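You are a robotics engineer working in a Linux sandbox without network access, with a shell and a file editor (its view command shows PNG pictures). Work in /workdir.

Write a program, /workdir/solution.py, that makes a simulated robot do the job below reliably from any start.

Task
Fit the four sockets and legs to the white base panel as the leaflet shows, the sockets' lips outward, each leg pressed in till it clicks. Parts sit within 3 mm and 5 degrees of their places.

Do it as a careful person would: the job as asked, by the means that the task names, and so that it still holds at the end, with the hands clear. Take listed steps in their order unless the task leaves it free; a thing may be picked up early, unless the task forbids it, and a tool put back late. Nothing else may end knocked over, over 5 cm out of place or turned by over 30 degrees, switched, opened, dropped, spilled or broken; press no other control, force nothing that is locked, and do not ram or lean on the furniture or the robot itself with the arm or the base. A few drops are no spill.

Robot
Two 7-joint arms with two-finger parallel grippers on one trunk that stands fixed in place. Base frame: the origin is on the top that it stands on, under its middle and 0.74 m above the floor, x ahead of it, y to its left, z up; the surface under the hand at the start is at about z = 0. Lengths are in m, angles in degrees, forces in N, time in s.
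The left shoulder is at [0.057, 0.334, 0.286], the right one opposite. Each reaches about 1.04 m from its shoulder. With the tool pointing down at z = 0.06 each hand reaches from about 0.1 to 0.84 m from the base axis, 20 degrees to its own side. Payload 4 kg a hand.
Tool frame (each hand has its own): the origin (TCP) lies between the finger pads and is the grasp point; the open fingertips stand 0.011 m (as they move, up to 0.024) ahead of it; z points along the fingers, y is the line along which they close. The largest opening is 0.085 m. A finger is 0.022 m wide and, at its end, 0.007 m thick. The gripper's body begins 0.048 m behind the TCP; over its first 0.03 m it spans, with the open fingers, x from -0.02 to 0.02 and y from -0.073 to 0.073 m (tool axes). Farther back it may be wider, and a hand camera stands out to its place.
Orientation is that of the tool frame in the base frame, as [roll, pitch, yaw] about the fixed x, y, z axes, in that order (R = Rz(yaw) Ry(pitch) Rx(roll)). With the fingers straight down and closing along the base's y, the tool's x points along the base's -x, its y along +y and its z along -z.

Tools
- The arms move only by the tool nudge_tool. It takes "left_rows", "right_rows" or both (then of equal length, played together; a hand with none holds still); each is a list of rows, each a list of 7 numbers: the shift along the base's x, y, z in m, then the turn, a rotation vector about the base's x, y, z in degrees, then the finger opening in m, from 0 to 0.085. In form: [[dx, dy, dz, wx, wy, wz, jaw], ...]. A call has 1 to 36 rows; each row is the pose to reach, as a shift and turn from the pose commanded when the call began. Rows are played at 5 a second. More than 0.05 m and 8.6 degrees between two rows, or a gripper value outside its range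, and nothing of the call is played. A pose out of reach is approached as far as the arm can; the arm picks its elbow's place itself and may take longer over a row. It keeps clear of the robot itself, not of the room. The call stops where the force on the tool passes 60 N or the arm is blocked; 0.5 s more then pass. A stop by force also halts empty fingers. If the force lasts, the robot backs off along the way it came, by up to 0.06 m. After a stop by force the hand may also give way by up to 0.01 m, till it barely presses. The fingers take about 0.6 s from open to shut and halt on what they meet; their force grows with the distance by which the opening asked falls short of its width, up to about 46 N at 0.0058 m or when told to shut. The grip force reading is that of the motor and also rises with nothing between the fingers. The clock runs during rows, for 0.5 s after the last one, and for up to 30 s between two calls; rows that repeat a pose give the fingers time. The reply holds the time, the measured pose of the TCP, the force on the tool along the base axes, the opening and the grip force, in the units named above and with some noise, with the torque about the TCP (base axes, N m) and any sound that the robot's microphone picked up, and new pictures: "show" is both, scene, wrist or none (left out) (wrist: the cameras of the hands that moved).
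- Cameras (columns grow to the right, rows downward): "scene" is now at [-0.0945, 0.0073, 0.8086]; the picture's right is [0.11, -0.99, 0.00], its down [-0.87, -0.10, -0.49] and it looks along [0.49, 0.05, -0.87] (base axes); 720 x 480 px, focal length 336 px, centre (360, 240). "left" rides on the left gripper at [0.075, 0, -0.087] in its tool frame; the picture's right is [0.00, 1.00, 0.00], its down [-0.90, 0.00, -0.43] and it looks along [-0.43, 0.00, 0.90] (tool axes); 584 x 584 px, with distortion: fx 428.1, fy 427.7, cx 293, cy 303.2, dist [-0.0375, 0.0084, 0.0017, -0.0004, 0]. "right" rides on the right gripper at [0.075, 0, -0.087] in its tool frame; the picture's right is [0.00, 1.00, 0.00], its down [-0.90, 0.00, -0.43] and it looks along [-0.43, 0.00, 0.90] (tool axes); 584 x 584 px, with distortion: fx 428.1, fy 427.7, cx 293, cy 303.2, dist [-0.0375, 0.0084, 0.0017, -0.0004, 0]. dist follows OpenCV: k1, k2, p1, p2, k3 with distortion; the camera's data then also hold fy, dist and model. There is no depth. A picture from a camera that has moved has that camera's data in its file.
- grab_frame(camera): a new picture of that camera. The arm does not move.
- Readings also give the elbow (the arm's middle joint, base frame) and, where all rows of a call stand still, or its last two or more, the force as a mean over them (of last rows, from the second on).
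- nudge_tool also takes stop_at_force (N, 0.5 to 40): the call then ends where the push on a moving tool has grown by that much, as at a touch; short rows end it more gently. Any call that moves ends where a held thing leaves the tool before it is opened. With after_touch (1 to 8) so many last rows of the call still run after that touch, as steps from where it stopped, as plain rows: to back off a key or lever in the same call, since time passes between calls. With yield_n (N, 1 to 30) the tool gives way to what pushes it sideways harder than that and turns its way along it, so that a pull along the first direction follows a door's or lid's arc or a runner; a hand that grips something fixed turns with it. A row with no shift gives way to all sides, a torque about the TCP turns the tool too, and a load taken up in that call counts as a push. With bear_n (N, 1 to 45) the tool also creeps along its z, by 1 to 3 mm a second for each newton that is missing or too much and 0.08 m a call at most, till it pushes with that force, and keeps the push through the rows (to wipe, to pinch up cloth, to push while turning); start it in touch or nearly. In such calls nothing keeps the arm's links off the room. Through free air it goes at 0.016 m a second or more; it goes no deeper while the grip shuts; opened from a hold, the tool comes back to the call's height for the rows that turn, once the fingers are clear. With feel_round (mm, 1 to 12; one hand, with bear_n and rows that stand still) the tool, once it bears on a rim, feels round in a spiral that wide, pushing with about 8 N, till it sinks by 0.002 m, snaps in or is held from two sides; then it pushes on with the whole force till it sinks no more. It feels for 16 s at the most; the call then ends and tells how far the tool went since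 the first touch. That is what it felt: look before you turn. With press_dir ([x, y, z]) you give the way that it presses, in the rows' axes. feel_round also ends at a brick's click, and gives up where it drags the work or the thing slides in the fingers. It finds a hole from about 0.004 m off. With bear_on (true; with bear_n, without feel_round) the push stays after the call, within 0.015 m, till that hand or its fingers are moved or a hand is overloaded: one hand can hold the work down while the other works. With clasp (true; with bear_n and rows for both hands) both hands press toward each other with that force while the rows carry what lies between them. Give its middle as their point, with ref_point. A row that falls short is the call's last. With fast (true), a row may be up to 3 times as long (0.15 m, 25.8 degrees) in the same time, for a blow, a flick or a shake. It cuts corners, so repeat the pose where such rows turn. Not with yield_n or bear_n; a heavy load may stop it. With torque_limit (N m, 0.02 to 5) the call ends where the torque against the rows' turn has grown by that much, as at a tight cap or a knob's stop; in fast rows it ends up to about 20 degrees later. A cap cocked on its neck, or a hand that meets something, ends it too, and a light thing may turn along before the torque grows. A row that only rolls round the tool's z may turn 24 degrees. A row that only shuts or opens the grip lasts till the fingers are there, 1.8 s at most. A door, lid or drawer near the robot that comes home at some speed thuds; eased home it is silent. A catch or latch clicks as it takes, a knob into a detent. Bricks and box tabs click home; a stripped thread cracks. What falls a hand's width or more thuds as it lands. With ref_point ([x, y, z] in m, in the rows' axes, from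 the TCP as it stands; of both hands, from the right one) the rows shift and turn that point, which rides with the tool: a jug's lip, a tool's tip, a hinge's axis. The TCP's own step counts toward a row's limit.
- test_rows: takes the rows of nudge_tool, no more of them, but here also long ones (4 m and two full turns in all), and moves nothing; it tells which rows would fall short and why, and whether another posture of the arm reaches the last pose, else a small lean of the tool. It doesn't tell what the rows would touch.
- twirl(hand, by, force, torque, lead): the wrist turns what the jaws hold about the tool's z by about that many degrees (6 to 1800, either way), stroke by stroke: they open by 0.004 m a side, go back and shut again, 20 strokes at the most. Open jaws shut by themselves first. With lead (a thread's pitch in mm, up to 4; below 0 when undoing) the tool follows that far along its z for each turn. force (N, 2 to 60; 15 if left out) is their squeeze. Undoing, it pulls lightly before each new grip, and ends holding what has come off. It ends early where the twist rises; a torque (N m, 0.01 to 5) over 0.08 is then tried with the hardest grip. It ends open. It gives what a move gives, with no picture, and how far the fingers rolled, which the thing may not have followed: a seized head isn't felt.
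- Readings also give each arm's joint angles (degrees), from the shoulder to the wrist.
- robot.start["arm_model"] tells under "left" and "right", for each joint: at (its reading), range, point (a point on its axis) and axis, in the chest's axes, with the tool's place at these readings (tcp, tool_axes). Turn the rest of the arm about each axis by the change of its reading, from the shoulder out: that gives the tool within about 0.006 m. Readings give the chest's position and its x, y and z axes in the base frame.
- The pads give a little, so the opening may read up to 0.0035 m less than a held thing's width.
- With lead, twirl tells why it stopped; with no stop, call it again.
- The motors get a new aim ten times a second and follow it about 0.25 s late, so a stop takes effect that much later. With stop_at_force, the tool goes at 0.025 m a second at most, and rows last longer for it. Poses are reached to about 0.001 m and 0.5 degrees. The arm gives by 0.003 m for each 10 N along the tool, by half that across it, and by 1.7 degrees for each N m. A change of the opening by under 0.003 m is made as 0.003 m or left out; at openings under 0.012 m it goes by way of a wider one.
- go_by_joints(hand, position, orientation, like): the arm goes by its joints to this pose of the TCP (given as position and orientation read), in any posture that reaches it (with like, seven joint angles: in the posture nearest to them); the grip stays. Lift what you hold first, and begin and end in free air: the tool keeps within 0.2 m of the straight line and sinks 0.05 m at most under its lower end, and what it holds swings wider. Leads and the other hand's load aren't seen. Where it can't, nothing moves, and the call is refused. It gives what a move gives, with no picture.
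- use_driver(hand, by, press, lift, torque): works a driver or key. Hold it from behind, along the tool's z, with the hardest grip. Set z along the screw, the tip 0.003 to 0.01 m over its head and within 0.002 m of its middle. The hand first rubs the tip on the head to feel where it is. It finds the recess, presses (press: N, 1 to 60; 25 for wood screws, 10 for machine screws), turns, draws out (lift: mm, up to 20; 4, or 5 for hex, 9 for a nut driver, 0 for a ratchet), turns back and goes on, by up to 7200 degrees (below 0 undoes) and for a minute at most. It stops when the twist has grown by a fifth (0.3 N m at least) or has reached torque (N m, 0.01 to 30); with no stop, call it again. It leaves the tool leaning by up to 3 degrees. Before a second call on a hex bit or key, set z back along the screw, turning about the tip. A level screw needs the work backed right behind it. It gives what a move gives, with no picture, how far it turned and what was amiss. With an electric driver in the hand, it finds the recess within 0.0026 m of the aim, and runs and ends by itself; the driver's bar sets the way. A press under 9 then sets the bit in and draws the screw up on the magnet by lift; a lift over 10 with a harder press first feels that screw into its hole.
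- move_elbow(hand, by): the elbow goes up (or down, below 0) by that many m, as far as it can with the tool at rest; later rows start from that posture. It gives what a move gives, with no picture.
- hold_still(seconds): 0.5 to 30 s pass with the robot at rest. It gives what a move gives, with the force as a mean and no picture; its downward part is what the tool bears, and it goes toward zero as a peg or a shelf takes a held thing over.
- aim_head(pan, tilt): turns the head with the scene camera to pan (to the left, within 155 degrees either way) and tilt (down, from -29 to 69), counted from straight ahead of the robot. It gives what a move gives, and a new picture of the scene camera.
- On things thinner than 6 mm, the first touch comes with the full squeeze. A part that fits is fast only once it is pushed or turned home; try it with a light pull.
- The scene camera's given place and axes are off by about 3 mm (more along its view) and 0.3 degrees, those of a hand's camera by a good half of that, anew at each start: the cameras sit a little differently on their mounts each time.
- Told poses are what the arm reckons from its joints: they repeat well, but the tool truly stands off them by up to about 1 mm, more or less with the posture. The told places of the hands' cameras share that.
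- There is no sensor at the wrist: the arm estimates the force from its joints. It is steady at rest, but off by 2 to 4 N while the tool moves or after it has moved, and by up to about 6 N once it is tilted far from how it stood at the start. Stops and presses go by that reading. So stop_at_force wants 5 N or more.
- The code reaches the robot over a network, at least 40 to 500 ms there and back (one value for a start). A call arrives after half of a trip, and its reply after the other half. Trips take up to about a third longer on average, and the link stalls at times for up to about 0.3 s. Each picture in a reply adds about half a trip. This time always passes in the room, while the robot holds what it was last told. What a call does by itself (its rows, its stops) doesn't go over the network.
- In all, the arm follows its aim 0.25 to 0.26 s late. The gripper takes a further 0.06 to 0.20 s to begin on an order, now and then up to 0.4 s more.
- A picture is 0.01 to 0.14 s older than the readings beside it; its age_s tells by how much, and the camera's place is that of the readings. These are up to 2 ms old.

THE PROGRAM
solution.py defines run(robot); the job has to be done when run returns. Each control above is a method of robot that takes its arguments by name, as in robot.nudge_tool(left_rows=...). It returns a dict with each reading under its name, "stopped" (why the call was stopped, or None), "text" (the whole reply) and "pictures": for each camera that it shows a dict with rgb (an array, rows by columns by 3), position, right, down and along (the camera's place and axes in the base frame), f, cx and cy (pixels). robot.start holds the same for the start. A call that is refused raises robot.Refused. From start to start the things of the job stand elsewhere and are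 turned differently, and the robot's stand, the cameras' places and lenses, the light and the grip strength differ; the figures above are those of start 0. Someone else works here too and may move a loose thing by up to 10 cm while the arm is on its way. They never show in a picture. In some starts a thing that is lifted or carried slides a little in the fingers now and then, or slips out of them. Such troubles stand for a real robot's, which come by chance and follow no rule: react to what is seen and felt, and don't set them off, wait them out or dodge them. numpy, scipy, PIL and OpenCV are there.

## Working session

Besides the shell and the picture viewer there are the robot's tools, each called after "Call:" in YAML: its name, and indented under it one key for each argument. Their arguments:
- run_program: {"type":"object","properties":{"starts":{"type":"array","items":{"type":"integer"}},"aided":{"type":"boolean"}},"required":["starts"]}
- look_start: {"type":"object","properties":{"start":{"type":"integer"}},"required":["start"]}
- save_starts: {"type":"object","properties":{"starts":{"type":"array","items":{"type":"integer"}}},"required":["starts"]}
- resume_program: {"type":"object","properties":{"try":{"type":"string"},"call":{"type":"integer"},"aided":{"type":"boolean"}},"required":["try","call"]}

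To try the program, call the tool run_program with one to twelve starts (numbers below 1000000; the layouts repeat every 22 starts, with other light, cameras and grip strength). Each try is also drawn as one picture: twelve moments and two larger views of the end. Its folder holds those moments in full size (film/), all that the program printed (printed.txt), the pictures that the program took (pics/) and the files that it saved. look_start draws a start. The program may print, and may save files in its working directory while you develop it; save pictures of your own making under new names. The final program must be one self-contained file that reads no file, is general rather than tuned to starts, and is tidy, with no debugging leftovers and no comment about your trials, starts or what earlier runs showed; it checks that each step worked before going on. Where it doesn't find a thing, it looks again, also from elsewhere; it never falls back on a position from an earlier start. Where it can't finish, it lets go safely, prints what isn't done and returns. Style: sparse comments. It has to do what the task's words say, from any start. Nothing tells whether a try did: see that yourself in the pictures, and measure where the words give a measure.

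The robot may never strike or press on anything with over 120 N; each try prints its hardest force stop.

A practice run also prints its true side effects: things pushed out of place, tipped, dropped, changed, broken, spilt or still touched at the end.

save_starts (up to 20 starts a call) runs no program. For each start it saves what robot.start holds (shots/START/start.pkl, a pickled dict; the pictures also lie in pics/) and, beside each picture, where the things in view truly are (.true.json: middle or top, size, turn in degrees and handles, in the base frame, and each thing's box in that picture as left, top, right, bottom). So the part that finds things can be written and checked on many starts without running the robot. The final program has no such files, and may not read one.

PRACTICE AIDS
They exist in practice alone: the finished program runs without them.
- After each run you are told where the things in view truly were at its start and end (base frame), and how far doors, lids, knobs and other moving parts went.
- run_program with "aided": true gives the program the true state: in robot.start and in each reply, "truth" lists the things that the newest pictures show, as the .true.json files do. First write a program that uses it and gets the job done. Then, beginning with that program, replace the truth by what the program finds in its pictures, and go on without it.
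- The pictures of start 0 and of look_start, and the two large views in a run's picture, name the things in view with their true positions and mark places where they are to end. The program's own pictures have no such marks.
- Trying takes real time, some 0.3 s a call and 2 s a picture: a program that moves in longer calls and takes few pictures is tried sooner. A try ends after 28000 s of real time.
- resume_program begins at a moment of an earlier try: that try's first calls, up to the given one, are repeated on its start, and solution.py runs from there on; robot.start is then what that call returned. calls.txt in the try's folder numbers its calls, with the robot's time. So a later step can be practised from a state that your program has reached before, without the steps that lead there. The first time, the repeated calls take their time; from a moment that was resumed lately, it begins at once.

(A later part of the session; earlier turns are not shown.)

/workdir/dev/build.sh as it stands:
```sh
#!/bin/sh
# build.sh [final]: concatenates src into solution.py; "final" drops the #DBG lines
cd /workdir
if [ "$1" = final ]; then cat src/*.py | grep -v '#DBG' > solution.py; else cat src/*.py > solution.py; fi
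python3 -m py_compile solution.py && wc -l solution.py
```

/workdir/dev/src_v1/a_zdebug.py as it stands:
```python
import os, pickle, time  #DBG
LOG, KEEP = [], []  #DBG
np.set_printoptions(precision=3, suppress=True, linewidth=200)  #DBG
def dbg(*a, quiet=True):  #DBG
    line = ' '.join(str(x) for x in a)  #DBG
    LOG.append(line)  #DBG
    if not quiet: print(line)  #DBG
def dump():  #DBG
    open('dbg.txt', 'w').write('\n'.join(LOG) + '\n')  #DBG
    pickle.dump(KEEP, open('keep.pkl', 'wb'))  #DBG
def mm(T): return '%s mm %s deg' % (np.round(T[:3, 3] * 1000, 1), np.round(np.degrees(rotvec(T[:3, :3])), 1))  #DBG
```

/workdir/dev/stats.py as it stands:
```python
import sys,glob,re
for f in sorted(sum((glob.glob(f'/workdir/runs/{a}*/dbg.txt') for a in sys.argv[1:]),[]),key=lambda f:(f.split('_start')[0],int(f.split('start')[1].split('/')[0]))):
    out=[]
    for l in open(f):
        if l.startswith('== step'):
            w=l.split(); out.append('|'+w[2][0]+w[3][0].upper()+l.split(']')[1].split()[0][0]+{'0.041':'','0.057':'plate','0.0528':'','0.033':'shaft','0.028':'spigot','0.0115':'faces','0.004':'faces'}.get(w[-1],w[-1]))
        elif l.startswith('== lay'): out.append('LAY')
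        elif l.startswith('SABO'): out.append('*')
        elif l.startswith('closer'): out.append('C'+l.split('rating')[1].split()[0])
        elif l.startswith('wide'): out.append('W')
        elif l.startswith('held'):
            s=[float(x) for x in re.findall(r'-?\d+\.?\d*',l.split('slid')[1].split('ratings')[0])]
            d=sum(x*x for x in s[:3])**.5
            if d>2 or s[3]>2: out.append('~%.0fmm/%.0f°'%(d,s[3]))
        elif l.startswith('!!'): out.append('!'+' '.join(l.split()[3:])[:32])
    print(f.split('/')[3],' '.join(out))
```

```bash
cd /workdir; rm -rf dev/src_v8; cp -r src dev/src_v8; python3 dev/stats.py 029; python3 dev/t_drops.py 029; grep -c leant runs/029*/dbg.txt | tr '\n' ' '; echo; grep -h "panel moved" runs/029*/dbg.txt | awk '{print $NF}' | sort -n | head -5 | tr '\n' ' '; echo; grep -h "height" runs/029*/dbg.txt | awk '{print $1,$NF}' | sort | uniq -c | awk '{printf "%s %s x%s; ", $2,$3,$1}'; echo; grep -h "^press" runs/029*/dbg.txt | awk '{print $4,$5}' | sort -n | tr '\n' ';'; python3 dev/t_elbow.py 029 2>&1 | tail -12
```

```text
029_start1100 |lS0 |rS2 |rS3 |lS1 |rL3 |lL1 |rL2 |lL0
029_start1101 |rS2 |lS1 |lS0 |rS3 |lL1 |rL3 !leg left the fingers |rL3shaft |rL2 !leg left the fingers |rL2 ~1mm/3° |lL0 ~0mm/2° ~3mm/0°
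029_start1102 |rS2 |lS0 |rS3 |lS1 |lL1 |rL3 |lL0 |rL2
029_start1104 |rS2 |lS0 |lS1 |rS3 |rL3 |lL1 |rL2 |lL0
029_start1106 |lS1 ~2mm/2° |rS2 |lS0 |rS3 ~0mm/4° |lL1 !leg left the fingers |lL1 |rL2 ~1mm/3° |rL2 |lLNshaft LAY |lL0shaft !leg left the fingers C0.44 |lL0shaft ~5mm/2°
029_start1107 |lS1 |rS2 |rS3 |lSN LAY |lS0 |lL1 |rL3 |lL0 |rL2
029_start1108 C0.52 |lS1 |rS2 |lS0 |rS3 |lL1 |rL3 |rL2 |lL0
029_start1109 |lS0 |lS1 ~1mm/3° |rS2 |rS3 |lL1 W ~7mm/42° LAY |rL2shaft |rL3 |lL1 |rL0 ~0mm/5°
029_start1111 |lS1 |rS2 |lS0 |rS3 |lL1 |rL3 |lL0 |rL2
029_start1112 |rS2 |lS0 |lS1 |rS3 |lL1 |rL3 !leg left the fingers |rL3 |lL0 !leg left the fingers C0.26 |rL2 ~0mm/4° |lL0
029_start1101 natural [ 0.567 -0.233  0.12 ] (array([ 0.527, -0.237,  0.021]), 'd 0.04')
029_start1101 natural [ 0.513 -0.318  0.121] (array([ 0.539, -0.359,  0.034]), 'd 0.05')
029_start1106 natural [0.597 0.3   0.109] (array([0.588, 0.297, 0.038]), 'd 0.01')
029_start1106 natural [0.442 0.086 0.121] (array([ 0.308, -0.002,  0.022]), 'd 0.16')
029_start1112 natural [ 0.601 -0.295  0.108] None
029_start1112 natural [0.468 0.266 0.12 ] (array([0.496, 0.281, 0.03 ]), 'd 0.03')
runs/029_start1100/dbg.txt:0 runs/029_start1101/dbg.txt:0 runs/029_start1102/dbg.txt:0 runs/029_start1104/dbg.txt:0 runs/029_start1106/dbg.txt:0 runs/029_start1107/dbg.txt:0 runs/029_start1108/dbg.txt:0 runs/029_start1109/dbg.txt:0 runs/029_start1111/dbg.txt:0 runs/029_start1112/dbg.txt:0 
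0.30 0.31 0.34 0.37 0.38 
leg 0.1 x1; leg 0.3 x1; leg 0.4 x1; leg 0.5 x2; leg 0.6 x4; leg 0.7 x3; leg 0.9 x2; leg 1.0 x2; leg 1.1 x4; leg 1.2 x1; leg 1.3 x3; leg 1.4 x1; leg 1.5 x4; leg 1.6 x1; leg 1.8 x3; leg 1.9 x1; leg 2.0 x1; leg 2.1 x2; leg 2.2 x1; leg 2.3 x1; leg 4.8 x1; socket -0.0 x1; socket -0.1 x2; socket -0.7 x1; socket 0.0 x1; socket 0.1 x1; socket 0.2 x4; socket 0.3 x1; socket 0.4 x4; socket 0.5 x2; socket 0.6 x3; socket 0.7 x6; socket 0.8 x3; socket 0.9 x2; socket 1.0 x5; socket 1.1 x2; socket 1.2 x1; socket 1.4 x1; 
15 click;15 click;16 click;19 click;20 click;20 click;21 click;21 click;21 click;21 click;21 click;21 click;22 click;23 click;23 click;24 click;24 click;26 click;27 click;27 click;28 click;29 click;29 click;30 click;30 click;31 click;31 click;32 click;33 click;34 click;34 click;34 click;35 click;36 click;37 click;38 click;38 click;39 click;40 click;40 click;019_start1 ('l', array([0.446, 0.496, 0.27 ]), [-22.0, 93.0, -71.0, 75.0, 13.0, 62.0, 101.0], array([ 0.291,  0.27 , -0.494]))
018_start18 ('r', array([ 0.268, -0.696,  0.27 ]), [-59.0, 93.0, -73.0, 117.0, 4.0, 6.0, 98.0], array([0.055, 0.27 , 0.688]))
015_start8 ('r', array([ 0.274, -0.692,  0.27 ]), [-58.0, 93.0, -73.0, 117.0, 10.0, 5.0, 91.0], array([0.149, 0.27 , 0.661]))
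023_start554 ('l', array([0.256, 0.703, 0.277]), [-61.0, 92.0, -72.0, 118.0, -4.0, 5.0, 106.0], array([ 0.103,  0.277, -0.723]))
019_start4 ('l', array([0.262, 0.699, 0.277]), [-60.0, 92.0, -71.0, 119.0, -18.0, 4.0, 120.0], array([ 0.109,  0.277, -0.719]))
018_start22 ('r', array([ 0.275, -0.692,  0.277]), [-58.0, 92.0, -72.0, 116.0, -2.0, 6.0, 103.0], array([0.078, 0.277, 0.706]))
018_start19 ('r', array([ 0.268, -0.696,  0.284]), [-59.0, 91.0, -72.0, 109.0, 1.0, 18.0, 101.0], array([0.053, 0.284, 0.709]))
018_start20 ('r', array([ 0.268, -0.696,  0.285]), [-59.0, 91.0, -71.0, 117.0, -16.0, 7.0, 118.0], array([0.07 , 0.285, 0.727]))
023_start524 ('r', array([ 0.275, -0.692,  0.292]), [-58.0, 90.0, -70.0, 117.0, -19.0, 7.0, 121.0], array([0.062, 0.292, 0.684]))
017_start12 ('l', array([0.262, 0.699, 0.292]), [-60.0, 90.0, -74.0, 112.0, 33.0, 12.0, 66.0], array([ 0.111,  0.292, -0.672]))
016_start8 ('r', array([ 0.281, -0.688,  0.292]), [-57.0, 90.0, -72.0, 120.0, 23.0, 0.0, 77.0], array([0.155, 0.292, 0.657]))
025_start1006 ('l', array([0.401, 0.577, 0.297]), [-35.0, 89.0, -43.0, 130.0, 43.0, -78.0, 54.0], array([ 0.254,  0.297, -0.558]))
```

View /workdir/runs/029_start1106/film.png

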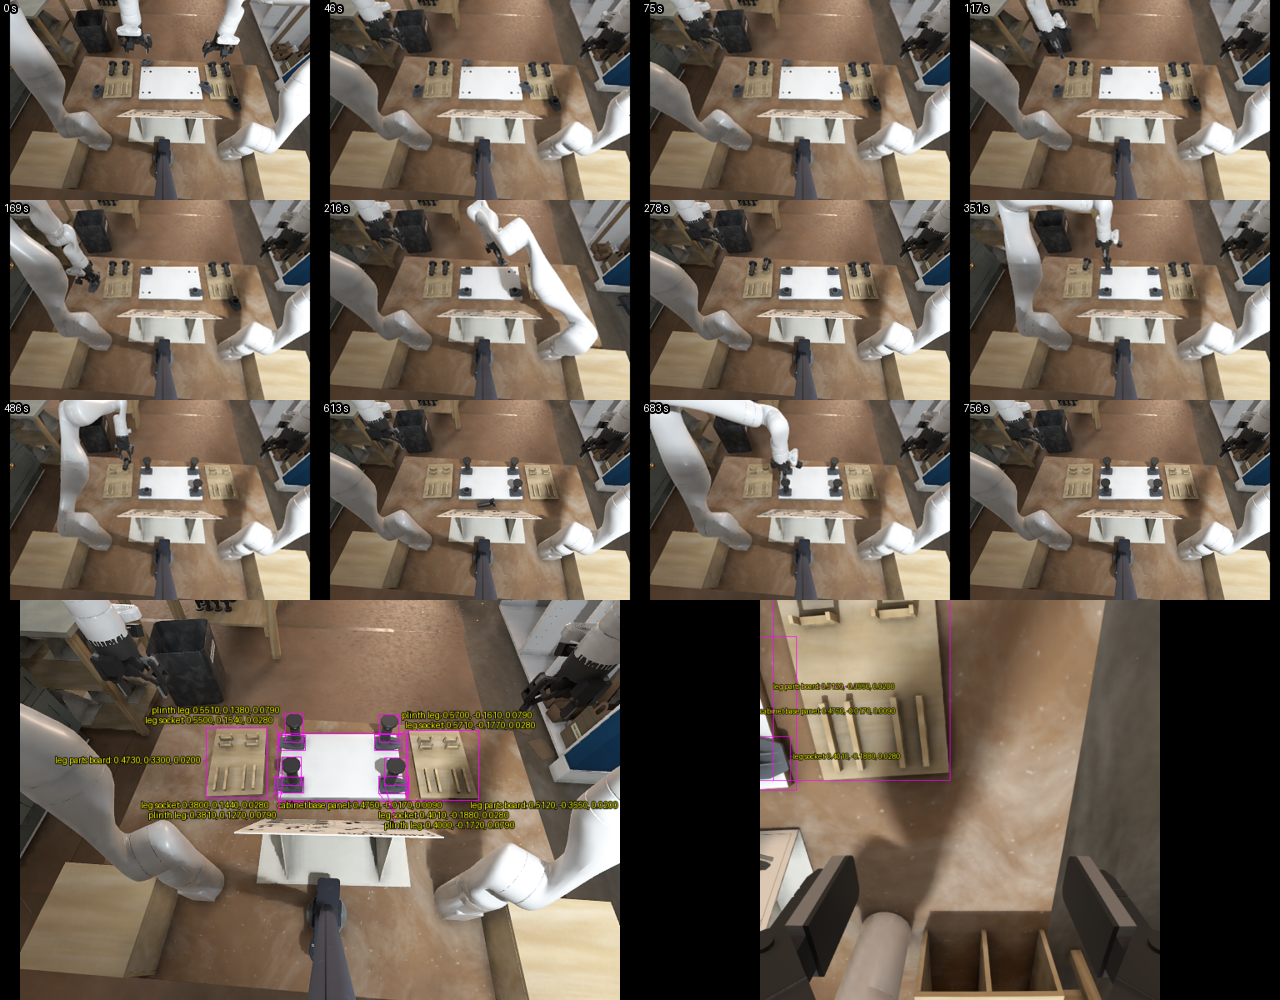

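```bash
cd /workdir; sed -i 's/^DROP, TUMBLE, ODD, GIVEUP = .*/DROP, TUMBLE, ODD, GIVEUP = 0.7, 0.0, 0.0, 0  #DBG/' src/a_zdebug.py; dev/build.sh; sed -i 's/^DROP, TUMBLE, ODD, GIVEUP = .*/DROP, TUMBLE, ODD, GIVEUP = 0.0, 0.0, 0.0, 0  #DBG/' src/a_zdebug.py
```

```text
1729 solution.py
```

Call:
run_program:
  starts: [1029,1030,1005,1116,1114,1117,1118,1120]

```text
start 1029: the program ran to its end; ended at 797 s after 279 calls; force stops 0; side effects: none; picture: runs/030_start1029/film.png
truly, at the start (base frame, m): cabinet base panel middle [0.485, -0.006, 0.009], turned 91.0 degrees; leg socket middle [0.296, -0.449, 0.021], turned 101.0 degrees; leg socket middle [0.355, -0.274, 0.025], turned 140.0 degrees; leg socket middle [0.481, 0.491, 0.021], turned 88.0 degrees; leg socket middle [0.465, 0.223, 0.021], turned 3.0 degrees; plinth leg middle [0.532, -0.412, 0.041], turned 92.0 degrees; plinth leg middle [0.528, -0.322, 0.041], turned 92.0 degrees; plinth leg middle [0.55, 0.295, 0.041], turned 90.0 degrees; plinth leg middle [0.55, 0.385, 0.041], turned 90.0 degrees; leg parts board middle [0.46, -0.37, 0.02], turned 92.0 degrees; leg parts board middle [0.48, 0.34, 0.02], turned 90.0 degrees; leg leaflet middle [0.165, 0.025, 0.133], turned 91.0 degrees
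truly, at the end (base frame, m): cabinet base panel middle [0.485, -0.006, 0.009], turned 91.0 degrees; leg socket middle [0.572, -0.171, 0.028], turned -89.0 degrees; leg socket middle [0.402, -0.173, 0.028], turned -89.0 degrees; leg socket middle [0.568, 0.162, 0.028], turned 91.0 degrees; leg socket middle [0.398, 0.16, 0.028], turned 91.0 degrees; plinth leg middle [0.401, -0.157, 0.079], turned -132.0 degrees; plinth leg middle [0.572, -0.155, 0.079], turned 136.0 degrees; plinth leg middle [0.398, 0.143, 0.079], turned -76.0 degrees; plinth leg middle [0.568, 0.145, 0.079], turned 25.0 degrees; leg parts board middle [0.46, -0.37, 0.02], turned 92.0 degrees; leg parts board middle [0.48, 0.34, 0.02], turned 90.0 degrees
Trouble: the leg left the fingers
Trouble: the leg left the fingers
Trouble: the leg isn't where it was
Trouble: the leg left the fingers
Trouble: the leg left the fingers
Done: four sockets and four legs are in.

start 1030: the program ran to its end; ended at 2404 s after 654 calls; force stops 0; side effects: lg leg2 on the floor; lg leg3 on the floor; picture: runs/030_start1030/film.png
truly, at the start (base frame, m): cabinet base panel middle [0.465, 0.0, 0.009], turned 90.0 degrees; leg socket middle [0.331, -0.428, 0.021], turned -72.0 degrees; leg socket middle [0.333, -0.278, 0.021], turned 92.0 degrees; leg socket middle [0.356, 0.241, 0.021], turned 175.0 degrees; leg socket middle [0.304, 0.369, 0.021], turned -115.0 degrees; plinth leg middle [0.568, -0.403, 0.041], turned 89.0 degrees; plinth leg middle [0.57, -0.313, 0.041], turned 89.0 degrees; plinth leg middle [0.55, 0.295, 0.041], turned 90.0 degrees; plinth leg middle [0.55, 0.385, 0.041], turned 90.0 degrees; leg parts board middle [0.48, 0.34, 0.02], turned 90.0 degrees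; leg parts board middle [0.499, -0.357, 0.02], turned 89.0 degrees; leg leaflet middle [0.177, -0.012, 0.133], turned 93.0 degrees
truly, at the end (base frame, m): cabinet base panel middle [0.465, 0.0, 0.009], turned 90.0 degrees; leg socket middle [0.38, -0.166, 0.028], turned -90.0 degrees; leg socket middle [0.55, -0.167, 0.028], turned -90.0 degrees; leg socket middle [0.38, 0.166, 0.028], turned 90.0 degrees; leg socket middle [0.55, 0.166, 0.028], turned 90.0 degrees; plinth leg middle [0.566, -0.404, 0.041], turned 89.0 degrees; plinth leg middle [0.561, -0.043, 0.035], turned -97.0 degrees; leg parts board middle [0.499, -0.357, 0.02], turned 89.0 degrees; leg parts board middle [0.48, 0.34, 0.02], turned 90.0 degrees
Trouble: the socket left the fingers
Trouble: the leg left the fingers
Trouble: the left arm stopped: out of reach
Trouble: the leg left the fingers
Trouble: the left arm stopped: out of reach
Trouble: the left arm stopped: out of reach
Trouble: the left arm stopped: out of reach
Trouble: the left arm stopped: out of reach
Trouble: the leg left the fingers
Trouble: the left arm stopped: out of reach
Trouble: the left arm stopped: out of reach
Trouble: the leg left the fingers
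Trouble: the left arm stopped: out of reach
Trouble: the left arm stopped: out of reach
Trouble: the left arm stopped: out of reach
Not done: the near left leg, the far left leg, the near right leg, the far right leg, the click of the near left leg, the click of the far left leg, the click of the near right leg, the click of the far right leg

start 1005: the program ran to its end; ended at 931 s after 310 calls; force stops 0; side effects: none; picture: runs/030_start1005/film.png
truly, at the start (base frame, m): cabinet base panel middle [0.444, -0.025, 0.009], turned 89.0 degrees; leg socket middle [0.372, -0.409, 0.035], turned 179.0 degrees; leg socket middle [0.389, -0.244, 0.026], turned 147.0 degrees; leg socket middle [0.384, 0.19, 0.027], turned -131.0 degrees; leg socket middle [0.399, 0.403, 0.03], turned -37.0 degrees; plinth leg middle [0.524, -0.411, 0.041], turned 89.0 degrees; plinth leg middle [0.525, -0.321, 0.041], turned 89.0 degrees; plinth leg middle [0.532, 0.269, 0.041], turned 89.0 degrees; plinth leg middle [0.533, 0.359, 0.041], turned 89.0 degrees; leg parts board middle [0.463, 0.315, 0.02], turned 89.0 degrees; leg parts board middle [0.455, -0.365, 0.02], turned 89.0 degrees; leg leaflet middle [0.181, 0.022, 0.133], turned 89.0 degrees
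truly, at the end (base frame, m): cabinet base panel middle [0.444, -0.025, 0.009], turned 89.0 degrees; leg socket middle [0.527, -0.192, 0.028], turned -91.0 degrees; leg socket middle [0.357, -0.19, 0.028], turned -91.0 degrees; leg socket middle [0.361, 0.143, 0.028], turned 89.0 degrees; leg socket middle [0.531, 0.141, 0.028], turned 89.0 degrees; plinth leg middle [0.357, -0.174, 0.079], turned -11.0 degrees; plinth leg middle [0.527, -0.176, 0.079], turned 155.0 degrees; plinth leg middle [0.531, 0.124, 0.079], turned 23.0 degrees; plinth leg middle [0.361, 0.126, 0.079], turned -13.0 degrees; leg parts board middle [0.455, -0.365, 0.02], turned 89.0 degrees; leg parts board middle [0.463, 0.315, 0.02], turned 89.0 degrees
Trouble: the socket left the fingers
Trouble: the socket left the fingers
Trouble: the socket left the fingers
Trouble: the socket left the fingers
Trouble: the leg isn't where it was
Trouble: the leg left the fingers
Trouble: the leg left the fingers
Done: four sockets and four legs are in.

start 1116: the program ran to its end; ended at 931 s after 301 calls; force stops 0; side effects: none; picture: runs/030_start1116/film.png
truly, at the start (base frame, m): cabinet base panel middle [0.574, -0.019, 0.009], turned 89.0 degrees; leg socket middle [0.592, -0.518, 0.021], turned -49.0 degrees; leg socket middle [0.483, -0.396, 0.035], turned -136.0 degrees; leg socket middle [0.542, 0.21, 0.025], turned 153.0 degrees; leg socket middle [0.431, 0.273, 0.021], turned -93.0 degrees; plinth leg middle [0.613, -0.422, 0.041], turned 79.0 degrees; plinth leg middle [0.63, -0.333, 0.041], turned 79.0 degrees; plinth leg middle [0.665, 0.275, 0.041], turned 89.0 degrees; plinth leg middle [0.666, 0.365, 0.041], turned 89.0 degrees; leg leaflet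 middle [0.247, -0.017, 0.133], turned 100.0 degrees; leg parts board middle [0.553, -0.365, 0.02], turned 79.0 degrees; leg parts board middle [0.596, 0.321, 0.02], turned 89.0 degrees
truly, at the end (base frame, m): cabinet base panel middle [0.574, -0.019, 0.009], turned 89.0 degrees; leg socket middle [0.656, -0.186, 0.028], turned -91.0 degrees; leg socket middle [0.486, -0.183, 0.028], turned -91.0 degrees; leg socket middle [0.493, 0.149, 0.028], turned 89.0 degrees; leg socket middle [0.663, 0.146, 0.028], turned 89.0 degrees; plinth leg middle [0.492, 0.133, 0.079], turned 12.0 degrees; plinth leg middle [0.656, -0.17, 0.079], turned 119.0 degrees; plinth leg middle [0.662, 0.13, 0.079], turned 10.0 degrees; plinth leg middle [0.486, -0.167, 0.079], turned 61.0 degrees; leg parts board middle [0.553, -0.365, 0.02], turned 79.0 degrees; leg parts board middle [0.596, 0.321, 0.02], turned 89.0 degrees
Trouble: the socket left the fingers
Trouble: the leg left the fingers
Trouble: the leg left the fingers
Trouble: the leg left the fingers
Trouble: the leg left the fingers
Done: four sockets and four legs are in.

start 1114: the program ran to its end; ended at 1781 s after 493 calls; force stops 0; side effects: lg leg0 on the floor; lg leg1 on the floor; picture: runs/030_start1114/film.png
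truly, at the start (base frame, m): cabinet base panel middle [0.467, -0.006, 0.009], turned 99.0 degrees; leg socket middle [0.318, -0.473, 0.021], turned -9.0 degrees; leg socket middle [0.65, -0.082, 0.021], turned -110.0 degrees; leg socket middle [0.47, 0.237, 0.033], turned 135.0 degrees; leg socket middle [0.397, 0.439, 0.021], turned 25.0 degrees; plinth leg middle [0.531, -0.408, 0.041], turned 87.0 degrees; plinth leg middle [0.536, -0.318, 0.041], turned 87.0 degrees; plinth leg middle [0.576, 0.307, 0.041], turned 101.0 degrees; plinth leg middle [0.559, 0.396, 0.041], turned 101.0 degrees; leg parts board middle [0.499, 0.338, 0.02], turned 101.0 degrees; leg leaflet middle [0.175, -0.004, 0.133], turned 94.0 degrees; leg parts board middle [0.463, -0.359, 0.02], turned 87.0 degrees
truly, at the end (base frame, m): cabinet base panel middle [0.467, -0.006, 0.009], turned 99.0 degrees; leg socket middle [0.409, -0.184, 0.028], turned -81.0 degrees; leg socket middle [0.577, -0.158, 0.028], turned -81.0 degrees; leg socket middle [0.525, 0.171, 0.028], turned 99.0 degrees; leg socket middle [0.357, 0.145, 0.028], turned 99.0 degrees; plinth leg middle [0.359, 0.129, 0.079], turned 9.0 degrees; plinth leg middle [0.528, 0.155, 0.079], turned 18.0 degrees; leg parts board middle [0.463, -0.359, 0.02], turned 87.0 degrees; leg parts board middle [0.499, 0.338, 0.02], turned 101.0 degrees
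Trouble: the socket left the fingers
Trouble: the leg left the fingers
Trouble: the leg left the fingers
Trouble: the leg left the fingers
Trouble: the leg left the fingers
Trouble: found no leg that can be taken
Trouble: found no leg that can be taken
Trouble: found no leg that can be taken
Not done: the near right leg, the far right leg, the click of the near right leg, the click of the far right leg

start 1117: the program ran to its end; ended at 2120 s after 569 calls; force stops 0; side effects: lg leg3 on the floor; picture: runs/030_start1117/film.png
truly, at the start (base frame, m): cabinet base panel middle [0.485, -0.006, 0.009], turned 91.0 degrees; leg socket middle [0.296, -0.449, 0.021], turned 101.0 degrees; leg socket middle [0.355, -0.274, 0.025], turned 140.0 degrees; leg socket middle [0.481, 0.491, 0.021], turned 88.0 degrees; leg socket middle [0.465, 0.223, 0.021], turned 3.0 degrees; plinth leg middle [0.532, -0.412, 0.041], turned 92.0 degrees; plinth leg middle [0.528, -0.322, 0.041], turned 92.0 degrees; plinth leg middle [0.55, 0.295, 0.041], turned 90.0 degrees; plinth leg middle [0.55, 0.385, 0.041], turned 90.0 degrees; leg parts board middle [0.48, 0.34, 0.02], turned 90.0 degrees; leg parts board middle [0.46, -0.37, 0.02], turned 92.0 degrees; leg leaflet middle [0.165, 0.025, 0.133], turned 91.0 degrees
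truly, at the end (base frame, m): cabinet base panel middle [0.485, -0.006, 0.009], turned 91.0 degrees; leg socket middle [0.572, -0.171, 0.028], turned -89.0 degrees; leg socket middle [0.402, -0.173, 0.028], turned -89.0 degrees; leg socket middle [0.567, 0.162, 0.028], turned 91.0 degrees; leg socket middle [0.398, 0.16, 0.028], turned 91.0 degrees; plinth leg middle [0.572, -0.154, 0.079], turned 156.0 degrees; plinth leg middle [0.402, -0.156, 0.079], turned 66.0 degrees; plinth leg middle [0.398, 0.143, 0.079], turned -37.0 degrees; leg parts board middle [0.46, -0.37, 0.02], turned 92.0 degrees; leg parts board middle [0.48, 0.34, 0.02], turned 90.0 degrees
Trouble: the socket left the fingers
Trouble: the leg left the fingers
Trouble: the leg left the fingers
Trouble: the leg left the fingers
Trouble: the leg left the fingers
Trouble: the leg left the fingers
Trouble: the leg isn't where it was
Trouble: found no leg that can be taken
Trouble: found no leg that can be taken
Trouble: found no leg that can be taken
Not done: the far left leg, the click of the far left leg

start 1118: the program ran to its end; ended at 1011 s after 306 calls; force stops 0; side effects: none; picture: runs/030_start1118/film.png
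truly, at the start (base frame, m): cabinet base panel middle [0.465, 0.0, 0.009], turned 90.0 degrees; leg socket middle [0.331, -0.428, 0.021], turned -72.0 degrees; leg socket middle [0.333, -0.278, 0.021], turned 92.0 degrees; leg socket middle [0.356, 0.241, 0.021], turned 175.0 degrees; leg socket middle [0.304, 0.369, 0.021], turned -115.0 degrees; plinth leg middle [0.568, -0.403, 0.041], turned 89.0 degrees; plinth leg middle [0.57, -0.313, 0.041], turned 89.0 degrees; plinth leg middle [0.55, 0.295, 0.041], turned 90.0 degrees; plinth leg middle [0.55, 0.385, 0.041], turned 90.0 degrees; leg parts board middle [0.499, -0.357, 0.02], turned 89.0 degrees; leg parts board middle [0.48, 0.34, 0.02], turned 90.0 degrees; leg leaflet middle [0.177, -0.012, 0.133], turned 93.0 degrees
truly, at the end (base frame, m): cabinet base panel middle [0.465, 0.0, 0.009], turned 90.0 degrees; leg socket middle [0.38, -0.166, 0.028], turned -90.0 degrees; leg socket middle [0.55, -0.167, 0.028], turned -90.0 degrees; leg socket middle [0.38, 0.167, 0.028], turned 90.0 degrees; leg socket middle [0.55, 0.166, 0.028], turned 90.0 degrees; plinth leg middle [0.38, -0.15, 0.079], turned -144.0 degrees; plinth leg middle [0.55, -0.15, 0.079], turned 155.0 degrees; plinth leg middle [0.38, 0.15, 0.079], turned -85.0 degrees; plinth leg middle [0.55, 0.15, 0.079], turned 24.0 degrees; leg parts board middle [0.499, -0.357, 0.02], turned 89.0 degrees; leg parts board middle [0.48, 0.34, 0.02], turned 90.0 degrees
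Trouble: the socket left the fingers
Trouble: the leg left the fingers
Trouble: the leg left the fingers
Trouble: the leg left the fingers
Trouble: the leg left the fingers
Done: four sockets and four legs are in.

start 1120: the program ran to its end; ended at 885 s after 305 calls; force stops 0; side effects: none; picture: runs/030_start1120/film.png
truly, at the start (base frame, m): cabinet base panel middle [0.465, 0.0, 0.009], turned 90.0 degrees; leg socket middle [0.364, -0.498, 0.021], turned 118.0 degrees; leg socket middle [0.413, -0.289, 0.031], turned -89.0 degrees; leg socket middle [0.407, 0.224, 0.025], turned 19.0 degrees; leg socket middle [0.527, 0.477, 0.021], turned 135.0 degrees; plinth leg middle [0.571, -0.401, 0.041], turned 98.0 degrees; plinth leg middle [0.559, -0.312, 0.041], turned 98.0 degrees; plinth leg middle [0.55, 0.295, 0.041], turned 90.0 degrees; plinth leg middle [0.55, 0.385, 0.041], turned 90.0 degrees; leg parts board middle [0.48, 0.34, 0.02], turned 90.0 degrees; leg parts board middle [0.496, -0.366, 0.02], turned 98.0 degrees; leg leaflet middle [0.173, 0.028, 0.133], turned 92.0 degrees
truly, at the end (base frame, m): cabinet base panel middle [0.465, 0.0, 0.009], turned 90.0 degrees; leg socket middle [0.55, -0.166, 0.028], turned -90.0 degrees; leg socket middle [0.38, -0.167, 0.028], turned -90.0 degrees; leg socket middle [0.381, 0.167, 0.028], turned 90.0 degrees; leg socket middle [0.55, 0.166, 0.028], turned 90.0 degrees; plinth leg middle [0.38, -0.15, 0.079], turned 129.0 degrees; plinth leg middle [0.55, -0.15, 0.079], turned 156.0 degrees; plinth leg middle [0.55, 0.15, 0.079], turned 11.0 degrees; plinth leg middle [0.381, 0.15, 0.079], turned 0.0 degrees; leg parts board middle [0.496, -0.366, 0.02], turned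 98.0 degrees; leg parts board middle [0.48, 0.34, 0.02], turned 90.0 degrees
Trouble: the socket left the fingers
Trouble: the socket left the fingers
Trouble: the leg left the fingers
Trouble: the leg left the fingers
Trouble: the leg left the fingers
Trouble: the leg left the fingers
Done: four sockets and four legs are in.
```

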